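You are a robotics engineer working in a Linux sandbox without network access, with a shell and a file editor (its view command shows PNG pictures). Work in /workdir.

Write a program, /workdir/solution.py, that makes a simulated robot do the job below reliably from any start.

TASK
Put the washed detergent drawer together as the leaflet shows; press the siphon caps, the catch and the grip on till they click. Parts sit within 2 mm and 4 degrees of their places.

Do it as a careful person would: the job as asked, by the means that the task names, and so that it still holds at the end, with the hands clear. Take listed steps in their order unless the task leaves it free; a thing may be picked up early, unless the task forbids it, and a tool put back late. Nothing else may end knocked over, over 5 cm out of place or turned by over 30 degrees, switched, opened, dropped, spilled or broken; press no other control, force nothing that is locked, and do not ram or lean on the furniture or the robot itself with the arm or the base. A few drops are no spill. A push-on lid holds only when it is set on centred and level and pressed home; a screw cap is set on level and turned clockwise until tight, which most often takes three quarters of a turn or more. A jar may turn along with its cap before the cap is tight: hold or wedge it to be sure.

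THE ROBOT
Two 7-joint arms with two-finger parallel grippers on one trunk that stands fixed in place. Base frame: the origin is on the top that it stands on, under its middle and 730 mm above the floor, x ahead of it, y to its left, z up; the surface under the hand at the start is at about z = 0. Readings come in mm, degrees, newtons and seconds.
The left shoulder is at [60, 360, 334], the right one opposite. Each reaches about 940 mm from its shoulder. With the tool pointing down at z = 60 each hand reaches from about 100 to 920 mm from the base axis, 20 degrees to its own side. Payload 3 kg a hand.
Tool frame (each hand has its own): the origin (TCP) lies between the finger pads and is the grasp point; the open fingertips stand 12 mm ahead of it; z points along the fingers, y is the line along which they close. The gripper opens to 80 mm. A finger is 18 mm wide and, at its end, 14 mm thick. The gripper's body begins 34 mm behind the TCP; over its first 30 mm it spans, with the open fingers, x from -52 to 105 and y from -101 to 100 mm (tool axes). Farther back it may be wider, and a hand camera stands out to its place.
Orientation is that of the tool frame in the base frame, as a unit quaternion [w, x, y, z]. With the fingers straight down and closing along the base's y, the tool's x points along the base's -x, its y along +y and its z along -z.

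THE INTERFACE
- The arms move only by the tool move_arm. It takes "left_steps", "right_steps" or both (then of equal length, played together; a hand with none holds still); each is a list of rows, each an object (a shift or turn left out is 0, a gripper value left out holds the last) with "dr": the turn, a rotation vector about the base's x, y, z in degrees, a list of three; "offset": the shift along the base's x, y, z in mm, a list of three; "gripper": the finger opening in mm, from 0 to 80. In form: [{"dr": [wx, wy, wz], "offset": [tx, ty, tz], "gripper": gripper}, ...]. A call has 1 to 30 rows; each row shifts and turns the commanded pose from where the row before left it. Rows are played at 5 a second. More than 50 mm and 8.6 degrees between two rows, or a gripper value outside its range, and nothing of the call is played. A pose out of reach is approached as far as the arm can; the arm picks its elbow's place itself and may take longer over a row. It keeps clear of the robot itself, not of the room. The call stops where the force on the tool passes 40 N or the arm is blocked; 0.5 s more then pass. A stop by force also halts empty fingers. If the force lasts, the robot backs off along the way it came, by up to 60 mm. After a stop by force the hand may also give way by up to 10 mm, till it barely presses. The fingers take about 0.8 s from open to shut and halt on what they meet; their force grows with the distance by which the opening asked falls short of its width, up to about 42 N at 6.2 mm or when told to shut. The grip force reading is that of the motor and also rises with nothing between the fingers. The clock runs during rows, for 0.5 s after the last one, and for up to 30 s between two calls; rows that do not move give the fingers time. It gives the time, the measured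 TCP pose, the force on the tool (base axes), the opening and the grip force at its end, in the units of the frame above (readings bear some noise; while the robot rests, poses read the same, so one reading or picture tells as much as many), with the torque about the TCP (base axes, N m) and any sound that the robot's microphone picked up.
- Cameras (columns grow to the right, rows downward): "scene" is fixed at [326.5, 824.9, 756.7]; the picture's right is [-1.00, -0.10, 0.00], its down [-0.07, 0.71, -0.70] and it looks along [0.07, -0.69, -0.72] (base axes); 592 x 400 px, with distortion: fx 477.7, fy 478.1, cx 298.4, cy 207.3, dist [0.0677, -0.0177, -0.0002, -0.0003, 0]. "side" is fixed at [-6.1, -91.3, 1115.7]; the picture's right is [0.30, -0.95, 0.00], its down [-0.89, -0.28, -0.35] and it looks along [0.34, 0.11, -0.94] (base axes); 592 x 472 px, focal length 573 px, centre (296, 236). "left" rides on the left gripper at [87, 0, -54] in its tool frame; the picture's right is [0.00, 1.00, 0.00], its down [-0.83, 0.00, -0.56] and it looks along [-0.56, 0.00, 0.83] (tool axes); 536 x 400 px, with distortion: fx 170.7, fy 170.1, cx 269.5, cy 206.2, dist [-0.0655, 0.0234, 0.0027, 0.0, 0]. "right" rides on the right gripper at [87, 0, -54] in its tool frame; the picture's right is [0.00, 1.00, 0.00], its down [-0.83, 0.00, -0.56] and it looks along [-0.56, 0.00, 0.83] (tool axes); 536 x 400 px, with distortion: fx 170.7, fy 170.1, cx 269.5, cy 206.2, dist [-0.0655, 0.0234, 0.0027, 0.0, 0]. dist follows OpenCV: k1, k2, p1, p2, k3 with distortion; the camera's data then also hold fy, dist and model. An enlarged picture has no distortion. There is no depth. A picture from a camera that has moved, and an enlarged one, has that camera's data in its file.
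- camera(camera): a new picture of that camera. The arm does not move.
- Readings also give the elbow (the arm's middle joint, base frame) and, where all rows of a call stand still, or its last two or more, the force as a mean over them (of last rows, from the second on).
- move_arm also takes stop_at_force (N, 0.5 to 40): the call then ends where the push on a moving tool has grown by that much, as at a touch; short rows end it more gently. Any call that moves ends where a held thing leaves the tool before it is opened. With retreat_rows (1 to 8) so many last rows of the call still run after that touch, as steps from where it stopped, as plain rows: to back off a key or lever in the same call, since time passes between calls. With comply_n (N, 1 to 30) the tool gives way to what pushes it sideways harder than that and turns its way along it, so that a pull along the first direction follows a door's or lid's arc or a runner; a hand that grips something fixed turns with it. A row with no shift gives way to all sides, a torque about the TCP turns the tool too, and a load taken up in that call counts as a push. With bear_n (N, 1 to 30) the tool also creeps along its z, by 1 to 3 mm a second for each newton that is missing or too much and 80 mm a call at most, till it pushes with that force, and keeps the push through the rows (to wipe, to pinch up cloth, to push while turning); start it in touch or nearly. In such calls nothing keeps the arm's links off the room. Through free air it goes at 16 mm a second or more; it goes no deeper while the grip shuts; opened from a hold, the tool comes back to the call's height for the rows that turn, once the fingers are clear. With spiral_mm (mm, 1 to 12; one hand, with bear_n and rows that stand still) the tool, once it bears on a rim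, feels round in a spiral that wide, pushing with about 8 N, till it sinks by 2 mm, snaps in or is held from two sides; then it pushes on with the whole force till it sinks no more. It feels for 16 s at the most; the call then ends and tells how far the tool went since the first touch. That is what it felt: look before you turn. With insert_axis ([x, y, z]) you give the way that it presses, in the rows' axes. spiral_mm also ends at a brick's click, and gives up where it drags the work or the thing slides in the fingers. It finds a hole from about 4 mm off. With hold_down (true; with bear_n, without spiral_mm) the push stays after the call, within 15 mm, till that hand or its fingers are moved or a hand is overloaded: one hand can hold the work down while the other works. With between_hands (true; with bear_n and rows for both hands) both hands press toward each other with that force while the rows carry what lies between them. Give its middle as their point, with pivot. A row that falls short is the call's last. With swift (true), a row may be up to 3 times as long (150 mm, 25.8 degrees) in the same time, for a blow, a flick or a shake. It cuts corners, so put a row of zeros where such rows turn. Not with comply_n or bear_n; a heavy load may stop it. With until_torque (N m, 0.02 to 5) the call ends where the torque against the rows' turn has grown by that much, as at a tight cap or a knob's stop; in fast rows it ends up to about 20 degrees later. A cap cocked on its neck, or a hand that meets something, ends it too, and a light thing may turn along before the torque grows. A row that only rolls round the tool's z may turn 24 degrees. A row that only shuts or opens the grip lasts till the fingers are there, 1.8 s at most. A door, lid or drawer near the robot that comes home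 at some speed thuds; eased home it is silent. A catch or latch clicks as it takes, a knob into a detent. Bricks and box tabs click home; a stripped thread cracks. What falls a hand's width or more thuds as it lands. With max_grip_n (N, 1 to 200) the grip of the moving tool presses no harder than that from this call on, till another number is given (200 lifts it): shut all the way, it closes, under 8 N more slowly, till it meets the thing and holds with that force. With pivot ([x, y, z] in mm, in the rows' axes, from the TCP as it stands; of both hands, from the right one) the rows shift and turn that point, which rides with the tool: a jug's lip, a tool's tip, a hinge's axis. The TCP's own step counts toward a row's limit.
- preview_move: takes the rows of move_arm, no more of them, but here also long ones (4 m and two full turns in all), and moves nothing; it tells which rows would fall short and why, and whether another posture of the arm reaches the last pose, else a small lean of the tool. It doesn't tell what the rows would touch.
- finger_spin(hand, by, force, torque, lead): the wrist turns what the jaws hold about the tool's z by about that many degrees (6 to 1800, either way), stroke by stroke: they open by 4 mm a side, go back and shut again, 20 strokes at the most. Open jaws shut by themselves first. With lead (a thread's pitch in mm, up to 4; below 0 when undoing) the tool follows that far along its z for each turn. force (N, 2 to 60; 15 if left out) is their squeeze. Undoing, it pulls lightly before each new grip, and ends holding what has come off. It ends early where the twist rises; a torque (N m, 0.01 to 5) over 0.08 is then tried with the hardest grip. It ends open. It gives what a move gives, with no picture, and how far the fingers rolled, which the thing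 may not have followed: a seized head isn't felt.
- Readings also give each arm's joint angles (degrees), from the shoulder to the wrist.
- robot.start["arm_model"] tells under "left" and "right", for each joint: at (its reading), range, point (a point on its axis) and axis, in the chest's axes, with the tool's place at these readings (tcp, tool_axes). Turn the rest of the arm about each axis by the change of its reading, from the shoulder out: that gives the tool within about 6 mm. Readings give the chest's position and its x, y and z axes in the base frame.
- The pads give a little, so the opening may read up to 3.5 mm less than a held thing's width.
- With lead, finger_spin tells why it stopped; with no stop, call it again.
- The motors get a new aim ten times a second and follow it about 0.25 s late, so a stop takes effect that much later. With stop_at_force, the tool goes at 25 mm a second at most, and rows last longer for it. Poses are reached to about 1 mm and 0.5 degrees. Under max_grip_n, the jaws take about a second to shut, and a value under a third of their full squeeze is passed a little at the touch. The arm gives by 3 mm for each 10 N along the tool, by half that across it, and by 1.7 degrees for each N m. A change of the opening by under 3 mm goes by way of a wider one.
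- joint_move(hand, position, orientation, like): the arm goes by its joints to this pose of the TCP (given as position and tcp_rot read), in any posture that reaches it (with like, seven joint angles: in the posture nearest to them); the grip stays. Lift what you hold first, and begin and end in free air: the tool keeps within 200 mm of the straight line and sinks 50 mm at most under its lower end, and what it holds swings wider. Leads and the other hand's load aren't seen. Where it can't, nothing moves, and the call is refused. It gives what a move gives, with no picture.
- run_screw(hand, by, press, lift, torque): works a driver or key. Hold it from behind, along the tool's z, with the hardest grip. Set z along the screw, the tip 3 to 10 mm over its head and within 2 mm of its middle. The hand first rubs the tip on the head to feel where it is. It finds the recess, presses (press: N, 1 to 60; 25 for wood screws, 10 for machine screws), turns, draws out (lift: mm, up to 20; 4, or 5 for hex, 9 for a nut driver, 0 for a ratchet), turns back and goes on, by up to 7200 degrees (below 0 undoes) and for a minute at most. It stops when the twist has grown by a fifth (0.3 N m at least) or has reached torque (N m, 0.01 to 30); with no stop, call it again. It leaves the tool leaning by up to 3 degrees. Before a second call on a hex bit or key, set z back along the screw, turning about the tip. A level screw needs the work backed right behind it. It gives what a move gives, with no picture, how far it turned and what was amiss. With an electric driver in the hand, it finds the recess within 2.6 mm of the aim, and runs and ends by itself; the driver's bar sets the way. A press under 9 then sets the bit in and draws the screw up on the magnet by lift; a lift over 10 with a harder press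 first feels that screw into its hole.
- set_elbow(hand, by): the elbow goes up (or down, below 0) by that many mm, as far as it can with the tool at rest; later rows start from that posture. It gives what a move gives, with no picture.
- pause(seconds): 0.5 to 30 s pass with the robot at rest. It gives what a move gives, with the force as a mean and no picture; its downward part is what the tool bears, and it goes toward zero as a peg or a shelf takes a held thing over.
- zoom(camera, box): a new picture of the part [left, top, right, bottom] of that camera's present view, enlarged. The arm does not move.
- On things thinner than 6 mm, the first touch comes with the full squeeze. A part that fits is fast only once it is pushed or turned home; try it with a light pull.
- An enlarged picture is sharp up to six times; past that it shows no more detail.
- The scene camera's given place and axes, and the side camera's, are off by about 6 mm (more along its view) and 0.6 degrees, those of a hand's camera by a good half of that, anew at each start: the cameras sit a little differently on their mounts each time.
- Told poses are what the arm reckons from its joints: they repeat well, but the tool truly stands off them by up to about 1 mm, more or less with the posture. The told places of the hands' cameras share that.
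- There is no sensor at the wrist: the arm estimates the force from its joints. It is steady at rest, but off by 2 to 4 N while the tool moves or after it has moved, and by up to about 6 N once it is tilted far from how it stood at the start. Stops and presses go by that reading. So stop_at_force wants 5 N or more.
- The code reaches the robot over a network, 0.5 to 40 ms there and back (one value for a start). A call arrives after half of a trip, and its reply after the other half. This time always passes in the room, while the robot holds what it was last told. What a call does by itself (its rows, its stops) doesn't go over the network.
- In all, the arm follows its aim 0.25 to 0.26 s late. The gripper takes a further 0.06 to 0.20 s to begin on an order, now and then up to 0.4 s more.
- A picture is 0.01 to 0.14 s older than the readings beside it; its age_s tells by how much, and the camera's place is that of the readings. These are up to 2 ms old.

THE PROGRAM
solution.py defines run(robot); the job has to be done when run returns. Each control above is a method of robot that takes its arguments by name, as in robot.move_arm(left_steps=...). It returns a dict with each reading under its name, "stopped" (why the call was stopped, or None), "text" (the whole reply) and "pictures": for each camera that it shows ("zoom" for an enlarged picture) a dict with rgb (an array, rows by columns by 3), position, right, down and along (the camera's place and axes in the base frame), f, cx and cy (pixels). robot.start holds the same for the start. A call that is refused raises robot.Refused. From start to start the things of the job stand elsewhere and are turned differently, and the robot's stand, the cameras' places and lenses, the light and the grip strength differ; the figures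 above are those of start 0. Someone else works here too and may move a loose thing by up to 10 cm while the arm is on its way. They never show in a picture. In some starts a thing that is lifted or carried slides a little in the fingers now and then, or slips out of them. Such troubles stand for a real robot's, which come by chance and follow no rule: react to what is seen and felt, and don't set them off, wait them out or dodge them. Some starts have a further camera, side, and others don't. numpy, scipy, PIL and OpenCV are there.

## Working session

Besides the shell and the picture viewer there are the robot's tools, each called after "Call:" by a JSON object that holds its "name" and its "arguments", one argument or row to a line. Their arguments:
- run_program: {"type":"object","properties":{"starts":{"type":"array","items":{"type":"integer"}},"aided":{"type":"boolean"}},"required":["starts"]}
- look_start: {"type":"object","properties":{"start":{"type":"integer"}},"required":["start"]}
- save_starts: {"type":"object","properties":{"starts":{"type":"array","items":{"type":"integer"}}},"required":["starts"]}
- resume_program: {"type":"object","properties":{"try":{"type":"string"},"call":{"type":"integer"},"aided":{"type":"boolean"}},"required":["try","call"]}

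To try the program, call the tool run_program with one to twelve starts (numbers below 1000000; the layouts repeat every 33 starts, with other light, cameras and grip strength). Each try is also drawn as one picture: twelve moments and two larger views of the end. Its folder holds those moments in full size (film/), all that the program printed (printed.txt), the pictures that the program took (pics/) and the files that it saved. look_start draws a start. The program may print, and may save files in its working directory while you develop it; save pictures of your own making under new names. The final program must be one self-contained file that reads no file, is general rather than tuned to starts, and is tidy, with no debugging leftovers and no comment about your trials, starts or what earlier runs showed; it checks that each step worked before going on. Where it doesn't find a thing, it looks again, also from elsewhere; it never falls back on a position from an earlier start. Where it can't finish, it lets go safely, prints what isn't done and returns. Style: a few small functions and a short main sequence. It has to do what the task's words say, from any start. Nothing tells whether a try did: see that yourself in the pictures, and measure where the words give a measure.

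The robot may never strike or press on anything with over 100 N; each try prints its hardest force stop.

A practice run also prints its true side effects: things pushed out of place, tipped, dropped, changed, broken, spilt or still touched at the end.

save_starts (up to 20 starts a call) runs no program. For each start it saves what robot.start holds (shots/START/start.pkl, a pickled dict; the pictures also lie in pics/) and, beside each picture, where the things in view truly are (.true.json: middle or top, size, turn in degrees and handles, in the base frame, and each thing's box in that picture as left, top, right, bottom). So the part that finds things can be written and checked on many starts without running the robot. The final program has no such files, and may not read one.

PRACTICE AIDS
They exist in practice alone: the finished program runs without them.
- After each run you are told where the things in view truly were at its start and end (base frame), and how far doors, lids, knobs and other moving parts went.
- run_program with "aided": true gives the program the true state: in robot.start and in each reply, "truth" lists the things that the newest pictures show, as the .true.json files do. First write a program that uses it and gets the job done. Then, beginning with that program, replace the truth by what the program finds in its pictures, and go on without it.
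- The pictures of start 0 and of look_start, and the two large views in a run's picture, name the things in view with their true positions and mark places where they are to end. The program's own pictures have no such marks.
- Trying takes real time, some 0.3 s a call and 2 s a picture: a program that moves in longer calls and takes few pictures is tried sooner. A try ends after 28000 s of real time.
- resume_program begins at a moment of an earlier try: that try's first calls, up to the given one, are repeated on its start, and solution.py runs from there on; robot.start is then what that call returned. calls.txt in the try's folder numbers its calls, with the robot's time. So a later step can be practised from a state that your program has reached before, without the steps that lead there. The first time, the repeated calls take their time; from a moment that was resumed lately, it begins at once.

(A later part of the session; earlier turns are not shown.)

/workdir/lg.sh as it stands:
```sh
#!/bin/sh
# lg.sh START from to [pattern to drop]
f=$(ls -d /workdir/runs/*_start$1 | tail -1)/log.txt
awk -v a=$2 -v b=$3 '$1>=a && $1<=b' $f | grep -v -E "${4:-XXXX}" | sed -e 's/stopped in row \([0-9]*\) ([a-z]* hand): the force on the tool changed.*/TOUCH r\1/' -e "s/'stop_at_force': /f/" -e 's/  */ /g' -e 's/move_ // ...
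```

Call:
{"name": "run_program", "arguments": {
  "starts": [665149,797579,25645,800486,465900,511771,625127,285294,969781,56507,277509,381559]
}}

```text
start 665149: the program ran to its end; ended at 733 s after 357 calls; force stops 0; side effects: none; picture: runs/025_start665149/film.png
truly, at the start (base frame, mm): detergent drawer body middle [295.0, 150.0, 28.0], turned -179.0 degrees; long divider middle [424.0, 363.0, 32.0], turned -63.0 degrees; short divider middle [348.0, 425.0, 29.0], turned -90.0 degrees; liquid gate middle [288.0, 425.0, 37.0], turned -90.0 degrees; filling cover middle [305.0, -372.0, 11.0], turned 164.0 degrees; front panel middle [553.0, -256.0, 41.0], turned -83.0 degrees; siphon cap middle [483.0, -151.0, 20.0], turned 167.0 degrees; siphon cap middle [247.0, -31.0, 20.0], turned 152.0 degrees; pull grip middle [424.0, -39.0, 8.0], turned 172.0 degrees; release catch middle [266.0, 26.0, 15.0], turned -3.0 degrees; leaflet middle [634.0, 91.0, 133.0], turned -89.0 degrees
truly, at the end (base frame, mm): detergent drawer body middle [295.0, 152.0, 28.0], turned -179.0 degrees; long divider middle [308.0, 150.0, 30.0], turned -179.0 degrees; short divider middle [309.0, 117.0, 27.0], turned -89.0 degrees; liquid gate middle [258.0, 185.0, 35.0], turned -89.0 degrees; filling cover middle [309.0, 117.0, 62.0], turned -179.0 degrees; front panel middle [436.0, 154.0, 42.0], turned -179.0 degrees; siphon cap middle [369.0, 116.0, 27.0], turned 113.0 degrees; siphon cap middle [249.0, 115.0, 27.0], turned 125.0 degrees; pull grip middle [444.0, 154.0, 84.0], turned -179.0 degrees; release catch middle [172.0, 151.0, 45.0], turned -179.0 degrees
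332 the pull grip slipped out of the fingers
real 2070 cpu 303

start 797579: the program ran to its end; ended at 769 s after 354 calls; force stops 0; side effects: none; picture: runs/025_start797579/film.png
truly, at the start (base frame, mm): detergent drawer body middle [163.0, 55.0, 28.0], turned -100.0 degrees; long divider middle [463.0, 134.0, 26.0], turned 87.0 degrees; short divider middle [348.0, 225.0, 29.0], turned -90.0 degrees; liquid gate middle [288.0, 225.0, 37.0], turned -90.0 degrees; filling cover middle [211.0, -560.0, 11.0], turned 10.0 degrees; front panel middle [413.0, -106.0, 41.0], turned -179.0 degrees; siphon cap middle [284.0, -202.0, 20.0], turned 133.0 degrees; siphon cap middle [176.0, -178.0, 20.0], turned 77.0 degrees; pull grip middle [417.0, -264.0, 8.0], turned 72.0 degrees; release catch middle [495.0, -484.0, 15.0], turned 24.0 degrees; leaflet middle [629.0, 6.0, 133.0], turned -80.0 degrees
truly, at the end (base frame, mm): detergent drawer body middle [163.0, 48.0, 28.0], turned -89.0 degrees; long divider middle [166.0, 62.0, 30.0], turned -89.0 degrees; short divider middle [199.0, 62.0, 27.0], turned 1.0 degrees; liquid gate middle [131.0, 11.0, 35.0], turned -180.0 degrees; filling cover middle [199.0, 62.0, 62.0], turned 91.0 degrees; front panel middle [161.0, 189.0, 42.0], turned -89.0 degrees; siphon cap middle [199.0, 122.0, 27.0], turned -15.0 degrees; siphon cap middle [201.0, 2.0, 27.0], turned 32.0 degrees; pull grip middle [161.0, 198.0, 84.0], turned -89.0 degrees; release catch middle [165.0, -75.0, 45.0], turned -89.0 degrees
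real 2207 cpu 342

start 25645: the program ran to its end; ended at 1016 s after 515 calls; force stops 1, the hardest at 40 N; side effects: none; picture: runs/025_start25645/film.png
truly, at the start (base frame, mm): detergent drawer body middle [229.0, 136.0, 28.0], turned -68.0 degrees; long divider middle [410.0, 457.0, 6.0], turned 92.0 degrees; short divider middle [298.0, 425.0, 29.0], turned -90.0 degrees; liquid gate middle [238.0, 425.0, 37.0], turned -90.0 degrees; filling cover middle [275.0, -183.0, 11.0], turned -93.0 degrees; front panel middle [442.0, -115.0, 41.0], turned -93.0 degrees; siphon cap middle [633.0, -113.0, 20.0], turned -7.0 degrees; siphon cap middle [152.0, -114.0, 20.0], turned -29.0 degrees; pull grip middle [122.0, -220.0, 8.0], turned 172.0 degrees; release catch middle [456.0, -186.0, 15.0], turned 93.0 degrees; leaflet middle [542.0, 156.0, 133.0], turned -99.0 degrees
truly, at the end (base frame, mm): detergent drawer body middle [228.0, 138.0, 28.0], turned -69.0 degrees; long divider middle [226.0, 153.0, 30.0], turned -69.0 degrees; short divider middle [257.0, 165.0, 27.0], turned 21.0 degrees; liquid gate middle [210.0, 93.0, 35.0], turned -159.0 degrees; filling cover middle [256.0, 164.0, 62.0], turned -69.0 degrees; front panel middle [179.0, 270.0, 43.0], turned -69.0 degrees; siphon cap middle [237.0, 221.0, 27.0], turned -84.0 degrees; siphon cap middle [279.0, 109.0, 27.0], turned 53.0 degrees; pull grip middle [176.0, 277.0, 84.0], turned -69.0 degrees; release catch middle [272.0, 24.0, 45.0], turned -69.0 degrees
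448 the pull grip slipped out of the fingers
465 the pull grip slipped out of the fingers
real 2437 cpu 423

start 800486: the program ran to its end; ended at 1016 s after 506 calls; force stops 6, the hardest at 42 N; side effects: none; picture: runs/025_start800486/film.png
truly, at the start (base frame, mm): detergent drawer body middle [264.0, 41.0, 28.0], turned -174.0 degrees; long divider middle [200.0, 374.0, 26.0], turned -61.0 degrees; short divider middle [348.0, 425.0, 29.0], turned -90.0 degrees; liquid gate middle [288.0, 425.0, 37.0], turned -90.0 degrees; filling cover middle [179.0, -140.0, 11.0], turned -14.0 degrees; front panel middle [410.0, -340.0, 41.0], turned -158.0 degrees; siphon cap middle [509.0, -74.0, 20.0], turned -53.0 degrees; siphon cap middle [644.0, -169.0, 20.0], turned 67.0 degrees; pull grip middle [474.0, -166.0, 8.0], turned 54.0 degrees; release catch middle [280.0, -281.0, 15.0], turned 146.0 degrees; leaflet middle [590.0, 199.0, 133.0], turned -93.0 degrees
truly, at the end (base frame, mm): detergent drawer body middle [240.0, 40.0, 28.0], turned -175.0 degrees; long divider middle [255.0, 38.0, 30.0], turned -175.0 degrees; short divider middle [258.0, 5.0, 27.0], turned -85.0 degrees; liquid gate middle [202.0, 69.0, 35.0], turned -85.0 degrees; filling cover middle [257.0, 5.0, 62.0], turned 5.0 degrees; front panel middle [381.0, 51.0, 43.0], turned -175.0 degrees; siphon cap middle [317.0, 9.0, 27.0], turned -38.0 degrees; siphon cap middle [198.0, -1.0, 27.0], turned 126.0 degrees; pull grip middle [388.0, 52.0, 84.0], turned -175.0 degrees; release catch middle [118.0, 29.0, 45.0], turned -175.0 degrees
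317 the pull grip slipped out of the fingers
410 the pull grip did not go home
438 the pull grip did not go home
469 the pull grip did not go home
real 2446 cpu 356

start 465900: the program ran to its end; ended at 769 s after 371 calls; force stops 1, the hardest at 40 N; side effects: none; picture: runs/025_start465900/film.png
truly, at the start (base frame, mm): detergent drawer body middle [365.0, 65.0, 28.0], turned -95.0 degrees; long divider middle [469.0, 368.0, 26.0], turned 96.0 degrees; short divider middle [348.0, 375.0, 29.0], turned -90.0 degrees; liquid gate middle [288.0, 375.0, 37.0], turned -90.0 degrees; filling cover middle [418.0, -321.0, 11.0], turned -116.0 degrees; front panel middle [606.0, -265.0, 41.0], turned -172.0 degrees; siphon cap middle [390.0, -129.0, 20.0], turned 128.0 degrees; siphon cap middle [144.0, 54.0, 20.0], turned 106.0 degrees; pull grip middle [190.0, -64.0, 8.0], turned 96.0 degrees; release catch middle [205.0, -171.0, 15.0], turned -132.0 degrees; leaflet middle [655.0, 63.0, 133.0], turned -85.0 degrees
truly, at the end (base frame, mm): detergent drawer body middle [366.0, 65.0, 28.0], turned -95.0 degrees; long divider middle [370.0, 78.0, 30.0], turned -95.0 degrees; short divider middle [403.0, 76.0, 27.0], turned 175.0 degrees; liquid gate middle [329.0, 32.0, 35.0], turned 175.0 degrees; filling cover middle [403.0, 75.0, 62.0], turned -95.0 degrees; front panel middle [379.0, 205.0, 42.0], turned -95.0 degrees; siphon cap middle [410.0, 135.0, 27.0], turned -163.0 degrees; siphon cap middle [398.0, 15.0, 27.0], turned 44.0 degrees; pull grip middle [380.0, 213.0, 84.0], turned -95.0 degrees; release catch middle [355.0, -58.0, 45.0], turned -95.0 degrees
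217 the fingers missed the filling cover
real 2118 cpu 306

start 511771: the program ran to its end; ended at 715 s after 349 calls; force stops 0; side effects: none; picture: runs/025_start511771/film.png
truly, at the start (base frame, mm): detergent drawer body middle [244.0, 117.0, 28.0], turned 59.0 degrees; long divider middle [408.0, 375.0, 32.0], turned -90.0 degrees; short divider middle [348.0, 375.0, 29.0], turned -90.0 degrees; liquid gate middle [288.0, 375.0, 37.0], turned -90.0 degrees; filling cover middle [262.0, -410.0, 11.0], turned -69.0 degrees; front panel middle [590.0, -294.0, 41.0], turned 173.0 degrees; siphon cap middle [290.0, -91.0, 20.0], turned -7.0 degrees; siphon cap middle [499.0, -251.0, 20.0], turned 154.0 degrees; pull grip middle [362.0, -134.0, 8.0], turned 150.0 degrees; release catch middle [154.0, -118.0, 15.0], turned -110.0 degrees; leaflet middle [620.0, 195.0, 133.0], turned -97.0 degrees
truly, at the end (base frame, mm): detergent drawer body middle [246.0, 120.0, 28.0], turned 59.0 degrees; long divider middle [237.0, 109.0, 30.0], turned 59.0 degrees; short divider middle [209.0, 127.0, 27.0], turned -31.0 degrees; liquid gate middle [293.0, 134.0, 35.0], turned -32.0 degrees; filling cover middle [208.0, 127.0, 62.0], turned 59.0 degrees; front panel middle [172.0, 0.0, 43.0], turned 59.0 degrees; siphon cap middle [176.0, 76.0, 27.0], turned 36.0 degrees; siphon cap middle [238.0, 178.0, 27.0], turned -62.0 degrees; pull grip middle [168.0, -6.0, 84.0], turned 59.0 degrees; release catch middle [310.0, 225.0, 45.0], turned 59.0 degrees
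real 2006 cpu 289

start 625127: the program ran to its end; ended at 745 s after 355 calls; force stops 0; side effects: none; picture: runs/025_start625127/film.png
truly, at the start (base frame, mm): detergent drawer body middle [391.0, 55.0, 28.0], turned -76.0 degrees; long divider middle [189.0, 318.0, 26.0], turned 63.0 degrees; short divider middle [348.0, 425.0, 29.0], turned -90.0 degrees; liquid gate middle [288.0, 425.0, 37.0], turned -90.0 degrees; filling cover middle [189.0, -12.0, 11.0], turned -114.0 degrees; front panel middle [478.0, -225.0, 41.0], turned -168.0 degrees; siphon cap middle [285.0, -226.0, 20.0], turned 117.0 degrees; siphon cap middle [214.0, 179.0, 20.0], turned 160.0 degrees; pull grip middle [158.0, -206.0, 8.0], turned 8.0 degrees; release catch middle [319.0, -133.0, 15.0], turned 92.0 degrees; leaflet middle [661.0, 88.0, 133.0], turned -90.0 degrees
truly, at the end (base frame, mm): detergent drawer body middle [396.0, 54.0, 28.0], turned -76.0 degrees; long divider middle [395.0, 68.0, 30.0], turned -76.0 degrees; short divider middle [427.0, 76.0, 27.0], turned 15.0 degrees; liquid gate middle [373.0, 11.0, 35.0], turned 14.0 degrees; filling cover middle [426.0, 76.0, 62.0], turned -76.0 degrees; front panel middle [361.0, 190.0, 42.0], turned -76.0 degrees; siphon cap middle [413.0, 135.0, 27.0], turned 129.0 degrees; siphon cap middle [443.0, 18.0, 27.0], turned 64.0 degrees; pull grip middle [359.0, 198.0, 84.0], turned -76.0 degrees; release catch middle [426.0, -65.0, 45.0], turned -75.0 degrees
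real 2163 cpu 333

start 285294: the program ran to its end; ended at 878 s after 419 calls; force stops 0; side effects: none; picture: runs/025_start285294/film.png
truly, at the start (base frame, mm): detergent drawer body middle [292.0, -27.0, 28.0], turned -5.0 degrees; long divider middle [225.0, 259.0, 26.0], turned 90.0 degrees; short divider middle [348.0, 325.0, 29.0], turned -90.0 degrees; liquid gate middle [288.0, 325.0, 37.0], turned -90.0 degrees; filling cover middle [335.0, -324.0, 11.0], turned -90.0 degrees; front panel middle [563.0, -237.0, 41.0], turned -41.0 degrees; siphon cap middle [444.0, -361.0, 20.0], turned 30.0 degrees; siphon cap middle [184.0, -443.0, 20.0], turned 173.0 degrees; pull grip middle [424.0, -243.0, 8.0], turned 3.0 degrees; release catch middle [138.0, -204.0, 15.0], turned -64.0 degrees; leaflet middle [625.0, 93.0, 133.0], turned -91.0 degrees
truly, at the end (base frame, mm): detergent drawer body middle [293.0, -29.0, 28.0], turned -5.0 degrees; long divider middle [279.0, -25.0, 30.0], turned -5.0 degrees; short divider middle [282.0, 9.0, 27.0], turned -95.0 degrees; liquid gate middle [326.0, -65.0, 35.0], turned -95.0 degrees; filling cover middle [281.0, 9.0, 62.0], turned -5.0 degrees; front panel middle [152.0, -17.0, 43.0], turned -5.0 degrees; siphon cap middle [222.0, 15.0, 27.0], turned 88.0 degrees; siphon cap middle [342.0, 4.0, 27.0], turned -71.0 degrees; pull grip middle [145.0, -16.0, 84.0], turned -5.0 degrees; release catch middle [415.0, -39.0, 45.0], turned -5.0 degrees
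233 the filling cover did not go home
309 the front panel slipped out of the fingers
real 2280 cpu 362

start 969781: the program ran to its end; ended at 912 s after 409 calls; force stops 1, the hardest at 40 N; side effects: none; picture: runs/025_start969781/film.png
truly, at the start (base frame, mm): detergent drawer body middle [353.0, -45.0, 28.0], turned 97.0 degrees; long divider middle [394.0, 153.0, 26.0], turned -8.0 degrees; short divider middle [348.0, 325.0, 29.0], turned -90.0 degrees; liquid gate middle [288.0, 325.0, 37.0], turned -90.0 degrees; filling cover middle [515.0, -283.0, 11.0], turned 172.0 degrees; front panel middle [423.0, -388.0, 41.0], turned 100.0 degrees; siphon cap middle [218.0, -117.0, 20.0], turned -128.0 degrees; siphon cap middle [360.0, -239.0, 20.0], turned 60.0 degrees; pull grip middle [189.0, 13.0, 8.0], turned 3.0 degrees; release catch middle [284.0, -443.0, 15.0], turned 109.0 degrees; leaflet middle [647.0, 23.0, 133.0], turned -93.0 degrees
truly, at the end (base frame, mm): detergent drawer body middle [354.0, -46.0, 28.0], turned 98.0 degrees; long divider middle [354.0, -60.0, 30.0], turned 98.0 degrees; short divider middle [320.0, -65.0, 27.0], turned -172.0 degrees; liquid gate middle [382.0, -6.0, 35.0], turned -172.0 degrees; filling cover middle [321.0, -65.0, 62.0], turned -82.0 degrees; front panel middle [374.0, -186.0, 42.0], turned 98.0 degrees; siphon cap middle [328.0, -125.0, 27.0], turned -106.0 degrees; siphon cap middle [312.0, -6.0, 27.0], turned 163.0 degrees; pull grip middle [375.0, -194.0, 84.0], turned 98.0 degrees; release catch middle [338.0, 76.0, 45.0], turned 97.0 degrees
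256 the release catch is not where it was
real 2401 cpu 407

start 56507: the program ran to its end; ended at 766 s after 371 calls; force stops 0; side effects: none; picture: runs/025_start56507/film.png
truly, at the start (base frame, mm): detergent drawer body middle [341.0, -32.0, 28.0], turned -88.0 degrees; long divider middle [207.0, 190.0, 7.0], turned -167.0 degrees; short divider middle [298.0, 325.0, 29.0], turned -90.0 degrees; liquid gate middle [238.0, 325.0, 37.0], turned -90.0 degrees; filling cover middle [247.0, -432.0, 11.0], turned -90.0 degrees; front panel middle [440.0, -307.0, 41.0], turned -179.0 degrees; siphon cap middle [154.0, -119.0, 20.0], turned 161.0 degrees; siphon cap middle [173.0, -420.0, 20.0], turned -62.0 degrees; pull grip middle [544.0, -349.0, 8.0], turned 56.0 degrees; release catch middle [158.0, -61.0, 15.0], turned -1.0 degrees; leaflet middle [581.0, 114.0, 133.0], turned -84.0 degrees
truly, at the end (base frame, mm): detergent drawer body middle [345.0, -33.0, 28.0], turned -88.0 degrees; long divider middle [347.0, -19.0, 30.0], turned -88.0 degrees; short divider middle [381.0, -17.0, 27.0], turned -178.0 degrees; liquid gate middle [313.0, -70.0, 35.0], turned -178.0 degrees; filling cover middle [379.0, -18.0, 62.0], turned 92.0 degrees; front panel middle [339.0, 108.0, 42.0], turned -88.0 degrees; siphon cap middle [379.0, 43.0, 27.0], turned -112.0 degrees; siphon cap middle [384.0, -77.0, 27.0], turned 158.0 degrees; pull grip middle [339.0, 116.0, 84.0], turned -88.0 degrees; release catch middle [350.0, -156.0, 45.0], turned -88.0 degrees
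real 2139 cpu 324

start 277509: the program ran to its end; ended at 678 s after 329 calls; force stops 0; side effects: none; picture: runs/025_start277509/film.png
truly, at the start (base frame, mm): detergent drawer body middle [285.0, 11.0, 28.0], turned -22.0 degrees; long divider middle [202.0, 289.0, 26.0], turned 90.0 degrees; short divider middle [348.0, 325.0, 29.0], turned -90.0 degrees; liquid gate middle [288.0, 325.0, 37.0], turned -90.0 degrees; filling cover middle [336.0, -331.0, 11.0], turned -88.0 degrees; front panel middle [584.0, -281.0, 41.0], turned 153.0 degrees; siphon cap middle [216.0, -326.0, 20.0], turned 71.0 degrees; siphon cap middle [357.0, -151.0, 20.0], turned 30.0 degrees; pull grip middle [434.0, -193.0, 8.0], turned -14.0 degrees; release catch middle [477.0, -309.0, 15.0], turned 90.0 degrees; leaflet middle [608.0, 57.0, 133.0], turned -90.0 degrees
truly, at the end (base frame, mm): detergent drawer body middle [290.0, 10.0, 28.0], turned -22.0 degrees; long divider middle [278.0, 18.0, 30.0], turned -22.0 degrees; short divider middle [291.0, 49.0, 27.0], turned -112.0 degrees; liquid gate middle [311.0, -34.0, 35.0], turned -112.0 degrees; filling cover middle [290.0, 49.0, 62.0], turned -22.0 degrees; front panel middle [159.0, 64.0, 43.0], turned -22.0 degrees; siphon cap middle [235.0, 73.0, 27.0], turned 136.0 degrees; siphon cap middle [346.0, 27.0, 27.0], turned 33.0 degrees; pull grip middle [152.0, 66.0, 84.0], turned -22.0 degrees; release catch middle [403.0, -36.0, 45.0], turned -22.0 degrees
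real 1933 cpu 281

start 381559: the program ran to its end; ended at 705 s after 335 calls; force stops 0; side effects: none; picture: runs/025_start381559/film.png
truly, at the start (base frame, mm): detergent drawer body middle [341.0, 26.0, 28.0], turned 95.0 degrees; long divider middle [460.0, 385.0, 6.0], turned 96.0 degrees; short divider middle [348.0, 325.0, 29.0], turned -90.0 degrees; liquid gate middle [288.0, 325.0, 37.0], turned -90.0 degrees; filling cover middle [286.0, -308.0, 11.0], turned -83.0 degrees; front panel middle [636.0, -305.0, 41.0], turned 40.0 degrees; siphon cap middle [160.0, -50.0, 20.0], turned 23.0 degrees; siphon cap middle [130.0, -183.0, 20.0], turned -73.0 degrees; pull grip middle [491.0, -381.0, 8.0], turned 151.0 degrees; release catch middle [421.0, -216.0, 15.0], turned -128.0 degrees; leaflet middle [622.0, 55.0, 133.0], turned -103.0 degrees
truly, at the end (base frame, mm): detergent drawer body middle [340.0, 27.0, 28.0], turned 95.0 degrees; long divider middle [338.0, 12.0, 30.0], turned 95.0 degrees; short divider middle [305.0, 10.0, 27.0], turned -175.0 degrees; liquid gate middle [370.0, 65.0, 35.0], turned -175.0 degrees; filling cover middle [305.0, 10.0, 62.0], turned -85.0 degrees; front panel middle [352.0, -113.0, 43.0], turned 95.0 degrees; siphon cap middle [309.0, -50.0, 27.0], turned 12.0 degrees; siphon cap middle [299.0, 69.0, 27.0], turned 80.0 degrees; pull grip middle [352.0, -121.0, 84.0], turned 95.0 degrees; release catch middle [329.0, 149.0, 45.0], turned 95.0 degrees
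real 2069 cpu 321
```

```bash
cd /workdir; ./lg.sh 800486 314 510 'joint|camera|zoom|approach|release|drawer body|next_move|grab|go ' 150 | awk '!/ fit /||/match 0\.[3-9]/' | cut -c1-140 | head -120
```

```text
 315 612 pick r 4 [ 0. 0. 35.] -> [474.7, -166.2, 48.5] F [0.5, 0.4, -0.6] w 36.3 head pan, tilt: [11.1, 66.3]
 315 613 < pick right cpu 0 
 315 613 > insert right
 317 616 < FAILED insert right : the pull grip slipped out of the fingers
 317 616 > inspect pull grip
 322 627 < inspect pull grip cpu 7 False
 322 627 > look_around
 338 657 < look_around cpu 3 
 338 657 > search pull grip
 338 657 < search pull grip cpu 15 [462.3 -32.7 17.2] yaw -71.6 tilt 0.0
 338 657 > inspect pull grip
 341 676 fit 254 view 76 pull grip match 0.40 moved [ 0.6 6.5 0.3 12. 4.3 0.3] [465.3 -33.3 0.4] yaw 108.6 tilt 12.8
 341 676 fit 256 view 76 pull grip match 0.33 moved [ 3. 0. -0.2 12.6 4.1 0. ] [465.4 -32.7 -0.2] yaw -71.6 tilt 13.3
 341 676 fit 258 view 76 pull grip match 0.37 moved [-0.6 -0. -0.7 0.8 -0.8 -0.7] [464.7 -33.4 0.3] yaw 108.1 tilt 13.3
 341 676 fit 260 view 76 pull grip match 0.33 moved [ 1.9 -6.9 -3. 1.7 1.2 0.5] [464.8 -33.3 1.4] yaw -71.0 tilt 14.8
 341 676 fit 266 view 76 pull grip match 0.39 moved [ 0.1 -0.1 0. 0.8 2. 1.3] [464.8 -33.4 1.5] yaw 109.0 tilt 14.7
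 341 676 fit 268 view 76 pull grip match 0.33 moved [-0. -0.1 -4. -0.1 0. 0. ] [464.8 -33.4 1.5] yaw -71.0 tilt 14.8
 347 690 fit 273 view 77 pull grip match 0.30 moved [-1.8 9. -0.1 0. 0. -0.3] [460.6 -23.7 15.9] yaw -71.9 tilt 0.0
 347 690 fit 274 view 77 pull grip match 0.34 moved [-2.1 7.8 0.3 11.7 3.9 -0.3] [460.2 -24.9 17.5] yaw -71.9 tilt 12.3
 347 690 fit 275 view 77 pull grip match 0.33 moved [ 2.6 3.5 3.5 -0.2 -0.1 -0.4] [467.3 -36.3 19.5] yaw 108.0 tilt 0.2
 347 690 fit 276 view 77 pull grip match 0.35 moved [ 2.6 3.6 2.3 -0.9 -0.3 -0.3] [467.3 -36.2 19.4] yaw 108.1 tilt 1.0
 347 690 fit 278 view 77 pull grip match 0.54 moved [-1.8 5.4 -0.8 11.1 2.3 0.5] [462.9 -34.4 -0.8] yaw 109.0 tilt 11.3
 347 690 fit 279 view 77 pull grip match 0.41 moved [ 1.8 -3.5 -3.8 0.2 0.1 -0.3] [464.2 -36.3 -3.8] yaw -71.9 tilt 0.2
 347 690 fit 280 view 77 pull grip match 0.39 moved [ 0. 0.2 -3.6 0.3 0.1 0. ] [464.2 -36.1 -3.6] yaw -71.9 tilt 0.3
 347 690 fit 282 view 77 pull grip match 0.53 moved [-4. 8.9 -0.7 10.7 1.2 1.4] [462.5 -34.4 -0.7] yaw 109.7 tilt 11.0
 347 690 fit 283 view 77 pull grip match 0.32 moved [ 0.7 6.9 3. -0.2 -0.1 -0.2] [467.2 -36.5 19. ] yaw 107.9 tilt 0.3
 347 690 fit 284 view 77 pull grip match 0.34 moved [ 0.6 7. 2.9 -1.4 -0.4 -0. ] [467.1 -36.4 19. ] yaw 108.1 tilt 1.2
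 347 690 fit 286 view 77 pull grip match 0.31 moved [-2.2 2.1 3.9 8.2 -4. 3.6] [462. -34.2 20. ] yaw -67.9 tilt 9.3
 347 690 fit 288 view 76 pull grip match 0.32 moved [ 0.5 2.5 1.5 12.8 5.4 1. ] [464.8 -33.6 1.6] yaw -71.0 tilt 14.2
 347 690 fit 289 view 77 pull grip match 0.35 moved [-0.3 1.6 -0.3 0.1 0.1 -0. ] [463.9 -34.5 -0.3] yaw -71.9 tilt 0.1
 347 690 fit 290 view 77 pull grip match 0.67 moved [ 0. 3. 0.5 10.1 2.6 0.7] [464.2 -33.1 0.6] yaw -71.1 tilt 10.8
 347 690 fit 292 view 76 pull grip match 0.39 moved [ 2.2 0.8 -1.2 2.4 4.4 0. ] [464.8 -33.7 1.7] yaw 109.0 tilt 14.5
 347 690 fit 294 view 77 pull grip match 0.55 moved [ 0.9 1. -2.1 0.8 0.8 -0.2] [463.4 -33.4 0.7] yaw 109.4 tilt 11.9
 347 690 fit 297 view 77 pull grip match 0.32 moved [-1.8 -1.3 0.2 -0.1 0. 0.1] [465.3 -37.9 16.2] yaw 108.0 tilt 0.1
 347 690 fit 298 view 77 pull grip match 0.35 moved [ 0.5 0.7 1.3 -0.2 -0.1 0.1] [467.7 -35.8 20.3] yaw 108.1 tilt 0.5
 347 690 fit 302 view 77 pull grip match 0.34 moved [ 1. 1. -2. 1.8 0.5 0.3] [463.1 -33.2 22.2] yaw -67.6 tilt 10.8
 353 705 fit 304 view 78 pull grip match 0.31 moved [ 0.6 3.8 0.1 13. 3.4 0.2] [464.8 -32.3 0.3] yaw -71.6 tilt 13.7
 353 705 fit 306 view 78 pull grip match 0.36 moved [-1.8 10.4 0.5 11.8 3.3 0.1] [464.8 -32.8 0.5] yaw 108.3 tilt 12.6
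 353 705 fit 316 view 78 pull grip match 0.40 moved [-5.7 3.2 -0.2 1.1 -1. -0.3] [463.8 -34.4 2.5] yaw 108.6 tilt 14.2
 353 705 fit 318 view 78 pull grip match 0.31 moved [-2.5 -1.6 -5.7 1.6 -2.4 -0.8] [464.6 -32.3 0.5] yaw -71.6 tilt 14.2
 353 705 fit 327 view 77 pull grip match 0.31 moved [-2.3 -5.6 0.3 -0. 0. -0.3] [465.8 -37.7 16.3] yaw 108.0 tilt 0.1
 353 705 fit 328 view 77 pull grip match 0.34 moved [ 1.4 -3.5 3. -1.5 0.5 -0.7] [469.5 -35.6 19. ] yaw 107.7 tilt 1.6
 353 705 fit 332 view 76 pull grip match 0.39 moved [ 1. 0.8 -0.8 0.3 0.4 0.5] [464.8 -33.6 1.7] yaw 109.0 tilt 14.6
 353 705 fit 334 view 77 pull grip match 0.59 moved [ 0.6 1.5 -1.5 -1. -1.3 -0.6] [464.3 -32.9 1. ] yaw 108.3 tilt 12.8
 353 705 fit 336 view 78 pull grip match 0.40 moved [ 0. 0. -0. 0.1 0. -0. ] [463.8 -34.4 2.4] yaw 108.6 tilt 14.2
 353 705 fit 338 view 76 pull grip match 0.33 moved [ 0.2 -1. -3.8 -0. 1.7 0.9] [464.8 -33.3 1.4] yaw -71.0 tilt 14.7
 353 705 fit 339 view 77 pull grip match 0.35 moved [ 0.7 0.4 -0.3 0.1 0.1 -0.2] [465.9 -33.8 -0.3] yaw -71.9 tilt 0.2
 353 705 fit 341 view 78 pull grip match 0.32 moved [ 0. -0. -4.8 -0.1 -0. -0. ] [464.6 -32.4 0.5] yaw -71.6 tilt 14.1
 359 723 fit 343 view 79 pull grip match 0.56 moved [ 0.2 1.7 -1. -1.3 -2.2 -0.2] [464. -32.7 1.5] yaw 108.8 tilt 12.3
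 359 723 fit 344 view 79 pull grip match 0.41 moved [ 0.2 -7.2 -3.6 0.2 0.1 -0.6] [462.4 -36.6 -3.6] yaw -71.9 tilt 0.2
 359 723 fit 345 view 79 pull grip match 0.31 moved [-2.7 6.2 0.1 0. 0. -0.6] [459.7 -23.7 16.1] yaw -71.9 tilt 0.0
 359 723 fit 346 view 79 pull grip match 0.36 moved [ 3.9 -0.9 0.6 -1.6 -3.2 0.1] [467. -32.5 22.4] yaw -70.7 tilt 11.7
 359 723 fit 347 view 79 pull grip match 0.33 moved [ 3. 0.9 3.8 -0.2 -0.1 -0.8] [467.7 -35.9 19.8] yaw 107.9 tilt 0.3
 359 723 fit 348 view 79 pull grip match 0.37 moved [ 2.9 3.6 1.6 -12.5 -5.4 -0.5] [468.2 -34.9 22.4] yaw 108.2 tilt 0.7
 359 723 fit 349 view 79 pull grip match 0.38 moved [-0.8 -0.1 -3.5 0.3 0.1 0. ] [461.6 -36.8 -3.5] yaw -71.9 tilt 0.3
 359 723 fit 351 view 79 pull grip match 0.56 moved [-2. 9.7 -0.2 11. 1.7 1. ] [462.7 -34. -0.2] yaw 109.3 tilt 11.3
 359 723 fit 352 view 79 pull grip match 0.33 moved [ 2.6 7.6 3.3 -0.3 -0.1 -0.1] [467.3 -36.1 19.3] yaw 108.0 tilt 0.3
 359 723 fit 353 view 79 pull grip match 0.36 moved [ 2.6 7.7 3.1 -1.4 -0.4 -0.1] [467.3 -36.1 19.2] yaw 108.0 tilt 1.2
 359 723 fit 355 view 79 pull grip match 0.30 moved [-0. 2.4 3.9 8.8 -3.1 3.1] [462.4 -34.3 20. ] yaw -68.4 tilt 9.5
 359 723 fit 357 view 76 pull grip match 0.31 moved [ 3.9 4.1 -0.5 11.1 3.3 -0.2] [465.6 -32.7 -0.4] yaw -72.0 tilt 11.9
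 359 723 fit 358 view 77 pull grip match 0.34 moved [ 2.1 2.3 -0.4 0.1 0. 0. ] [463.8 -34.6 -0.4] yaw -71.9 tilt 0.1
 359 723 fit 359 view 77 pull grip match 0.60 moved [-0.2 1.1 -2.7 10. 0.3 1.9] [461.4 -35.7 -2.6] yaw -69.7 tilt 10.3
 359 723 fit 361 view 78 pull grip match 0.31 moved [ 2.7 3.5 0.9 11.8 3.5 0.3] [464.3 -33.3 1. ] yaw -71.6 tilt 12.6
 359 723 fit 362 view 79 pull grip match 0.33 moved [ 1.4 2.1 -0.3 0.1 0. -0.1] [463. -34.7 -0.3] yaw -72.0 tilt 0.1
 359 723 fit 363 view 79 pull grip match 0.63 moved [ 0. 1.8 -1.6 10.5 0.8 1.4] [461.6 -35. -1.5] yaw -70.2 tilt 10.8
 359 723 fit 365 view 76 pull grip match 0.39 moved [ 2.1 0.5 -0.9 2.2 3.7 0.4] [464.8 -33.5 1.6] yaw 109.0 tilt 14.5
 359 723 fit 367 view 77 pull grip match 0.54 moved [ 1. 0.8 -1.7 0.7 0.9 -0.2] [463.7 -33.3 0.7] yaw 109.0 tilt 12.2
 359 723 fit 369 view 78 pull grip match 0.40 moved [ 2. 1.5 -2. 1.8 1.8 -0.7] [464.7 -32.6 0.5] yaw 108.3 tilt 13.5
 359 723 fit 371 view 79 pull grip match 0.57 moved [ 0.8 0.9 -1.4 0.6 0.4 -0. ] [463.5 -33.1 1.1] yaw 109.2 tilt 12.0
 359 723 fit 374 view 77 pull grip match 0.32 moved [-1.8 -1.7 0.2 -0.1 0. 0.1] [465.5 -37.8 16.2] yaw 108.0 tilt 0.1
 359 723 fit 375 view 77 pull grip match 0.36 moved [ 0.5 0.4 1.1 -0.1 0. 0.1] [467.8 -35.8 20.4] yaw 108.1 tilt 0.4
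 359 723 fit 378 view 79 pull grip match 0.32 moved [-1.8 -1.4 0.2 -0.1 0. 0.1] [465.5 -37.5 16.2] yaw 108.0 tilt 0.1
 359 723 fit 379 view 79 pull grip match 0.37 moved [ 0.5 0.5 0.9 -0.4 -0.2 0.1] [467.8 -35.6 20.1] yaw 108.1 tilt 0.8
 359 723 fit 383 view 77 pull grip match 0.34 moved [ 1. 1.2 -1.5 1.2 -0.1 0.5] [463.4 -33.1 22.3] yaw -67.9 tilt 10.7
 359 723 fit 385 view 78 pull grip match 0.31 moved [ 2.8 -6.6 1.4 10.3 8.7 -2.1] [465.2 -40.9 25.1] yaw -71.7 tilt 20.1
 359 723 fit 387 view 79 pull grip match 0.35 moved [ 1.6 1.6 -0.9 1.5 0.6 0.1] [464. -32.8 22.9] yaw -68.4 tilt 10.8
 359 723 < inspect pull grip cpu 28 True
 359 723 > drag_body right
 371 747 drag_body r 5 [-20. 0. -0.] {f20} -> [226.2, 107.7, 50.3] F [0.7, -0.4, 0.0] w 2.9 head pan, tilt: [11.1, 66.3]
 375 754 < drag_body right cpu 6 
 375 754 > inspect pull grip
 377 761 fit 396 view 82 pull grip match 0.34 moved [ 3.2 4.5 0. 12.9 3.3 0.2] [464.8 -32.2 0.2] yaw -71.6 tilt 13.6
 377 761 fit 398 view 82 pull grip match 0.40 moved [ 0.7 11.2 0.4 12.1 3.3 0.2] [464.7 -32.7 0.4] yaw 108.3 tilt 12.9
 377 761 fit 404 view 82 pull grip match 0.35 moved [-0.1 0.1 -4.9 0.6 0.2 0. ] [464.8 -32.2 0.2] yaw -71.6 tilt 14.2
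 377 761 fit 406 view 82 pull grip match 0.42 moved [-2.3 6.8 -1.5 0.2 0.1 -0.1] [464.8 -32.3 0.2] yaw 108.3 tilt 13.8
 377 761 fit 412 view 82 pull grip match 0.35 moved [ 0. 0. -5.2 0.1 0. -0. ] [464.8 -32.1 0.2] yaw -71.6 tilt 14.3
 377 761 fit 414 view 82 pull grip match 0.41 moved [ 0. -0. -1.5 -0. 0. 0. ] [464.8 -32.3 0.2] yaw 108.3 tilt 13.8
 383 775 fit 419 view 83 pull grip match 0.37 moved [ 2. 0.6 -3.8 0.2 0.1 0.1] [463.7 -36.3 -3.8] yaw -71.9 tilt 0.2
 383 775 fit 421 view 83 pull grip match 0.51 moved [-0.1 11. 1.2 11.2 2.9 0.4] [463.8 -32.9 1.2] yaw 108.6 tilt 11.8
 383 775 fit 422 view 83 pull grip match 0.34 moved [ 3.1 7.8 3.6 -0.2 -0.1 -0.1] [467.1 -36.1 19.6] yaw 108.0 tilt 0.3
 383 775 fit 423 view 83 pull grip match 0.36 moved [ 2.5 7.7 1.3 -1.4 -0.3 -0.1] [466.5 -36.2 19.4] yaw 108.0 tilt 1.1
 383 775 fit 425 view 83 pull grip match 0.31 moved [ 0.3 2.2 1.1 7.9 -3.4 3.1] [461.9 -34.7 19.2] yaw -68.4 tilt 8.8
 383 775 fit 426 view 83 pull grip match 0.37 moved [ 0.2 0.3 -3.4 0.3 0.1 0. ] [463.9 -36. -3.4] yaw -71.8 tilt 0.3
 383 775 fit 428 view 83 pull grip match 0.51 moved [-2.2 10.4 1.1 11.2 2.9 0.4] [463.8 -32.9 1.2] yaw 108.6 tilt 11.8
 383 775 fit 429 view 83 pull grip match 0.30 moved [ 0.1 6.6 2.5 -0.2 -0.1 -0.2] [466.2 -36.8 18.5] yaw 107.9 tilt 0.3
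 383 775 fit 430 view 83 pull grip match 0.35 moved [ 0.7 7.2 3. -1.4 -0.5 -0.1] [466.8 -36.2 19.1] yaw 108.1 tilt 1.2
 383 775 fit 432 view 83 pull grip match 0.30 moved [-1.3 1.2 2.2 8.5 -1.8 2.4] [462.4 -35.2 18.3] yaw -69.1 tilt 8.9
 383 775 fit 434 view 82 pull grip match 0.34 moved [ 0.8 3.5 0.3 12.7 3.4 0.2] [464.6 -32.5 0.4] yaw -71.5 tilt 13.5
 383 775 fit 435 view 83 pull grip match 0.32 moved [ 0.3 1.7 -0.3 0.2 0. -0. ] [464.2 -34.4 -0.3] yaw -71.8 tilt 0.2
 383 775 fit 436 view 83 pull grip match 0.61 moved [-0.7 2.5 0.2 10.8 2.4 0.6] [463.2 -33.6 0.3] yaw -71.1 tilt 11.3
 383 775 fit 438 view 82 pull grip match 0.41 moved [-0. -1.5 1. 1.6 2.1 0.3] [463.7 -34.4 2.4] yaw 108.6 tilt 14.0
 383 775 fit 440 view 83 pull grip match 0.52 moved [0.5 0.5 0.5 0.5 0.3 0. ] [464.2 -32.4 2. ] yaw 108.6 tilt 12.3
 383 775 fit 443 view 83 pull grip match 0.33 moved [-1.7 -1.3 0.2 -0.1 0. -0. ] [465.1 -37.7 16.2] yaw 108.1 tilt 0.1
 383 775 fit 444 view 83 pull grip match 0.37 moved [ 1. 0.4 0.3 0. 0.2 -0. ] [467.8 -35.8 19.4] yaw 108.0 tilt 1.2
 383 775 fit 448 view 83 pull grip match 0.31 moved [-1.2 1.9 -0.1 0. -4.6 1.9] [461.2 -33.2 22.5] yaw -66.7 tilt 10.7
 383 775 < inspect pull grip cpu 10 True
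 383 775 > pick left
 386 784 fit 449 view 84 pull grip match 0.41 moved [-0.4 0.3 0. -0. 0.1 0. ] [463.5 -35.7 0. ] yaw -71.8 tilt 0.1
 392 791 pick l 4 [ 0. 0. 33.] -> [441.7, -43.2, 55.7] F [-1.4, -0.2, -0.3] w 37.2 head pan, tilt: [11.1, 66.3]
 392 792 < pick left cpu 0 
 392 792 > insert left
 394 796 > aim left
 395 796 fit 450 view 85 pull grip match 0.39 moved [-0.7 -1.2 -2.6 0. -0. -0.6] [390.8 53.8 111.7] yaw -174.3 tilt 0.0
 396 796 fit 452 view 85 pull grip match 0.39 moved [-0.7 -1.1 -2.6 -0. -0. -0.6] [390.8 53.9 111.7] yaw -174.3 tilt 0.1
 396 796 < aim left cpu 1 
 399 800 > press_home left
 400 800 press_home l 9 [ 0. 0. -17.2] {f8} -> [387.0, 79.9, 100.2] F [2.7, -0.9, 3.4] w 36.8 head pan, tilt: [11.1, 66.3] TOUCH r8
 401 802 press_home l 16 [ 0. 0. -16.] {f35} -> [388.9, 78.5, 97.6] F [0.4, 3.8, 35.0] w 36.3 head pan, tilt: [11.1, 66.3]
 402 805 feel_around l 29 [ 0. -0. 0.] {'bear_n': 6, 'insert_axis': [0, 0, -1]} -> [386.7, 79.6, 98.2] F [2.3, 0.0, 3.8] w 36.3 head pan, ti
 403 812 press_home l 3 [ 0. 0. -4.1] {f8} -> [387.2, 79.6, 98.2] F [2.5, -0.3, 2.0] w 36.3 head pan, tilt: [11.1, 66.3] TOUCH r3
```

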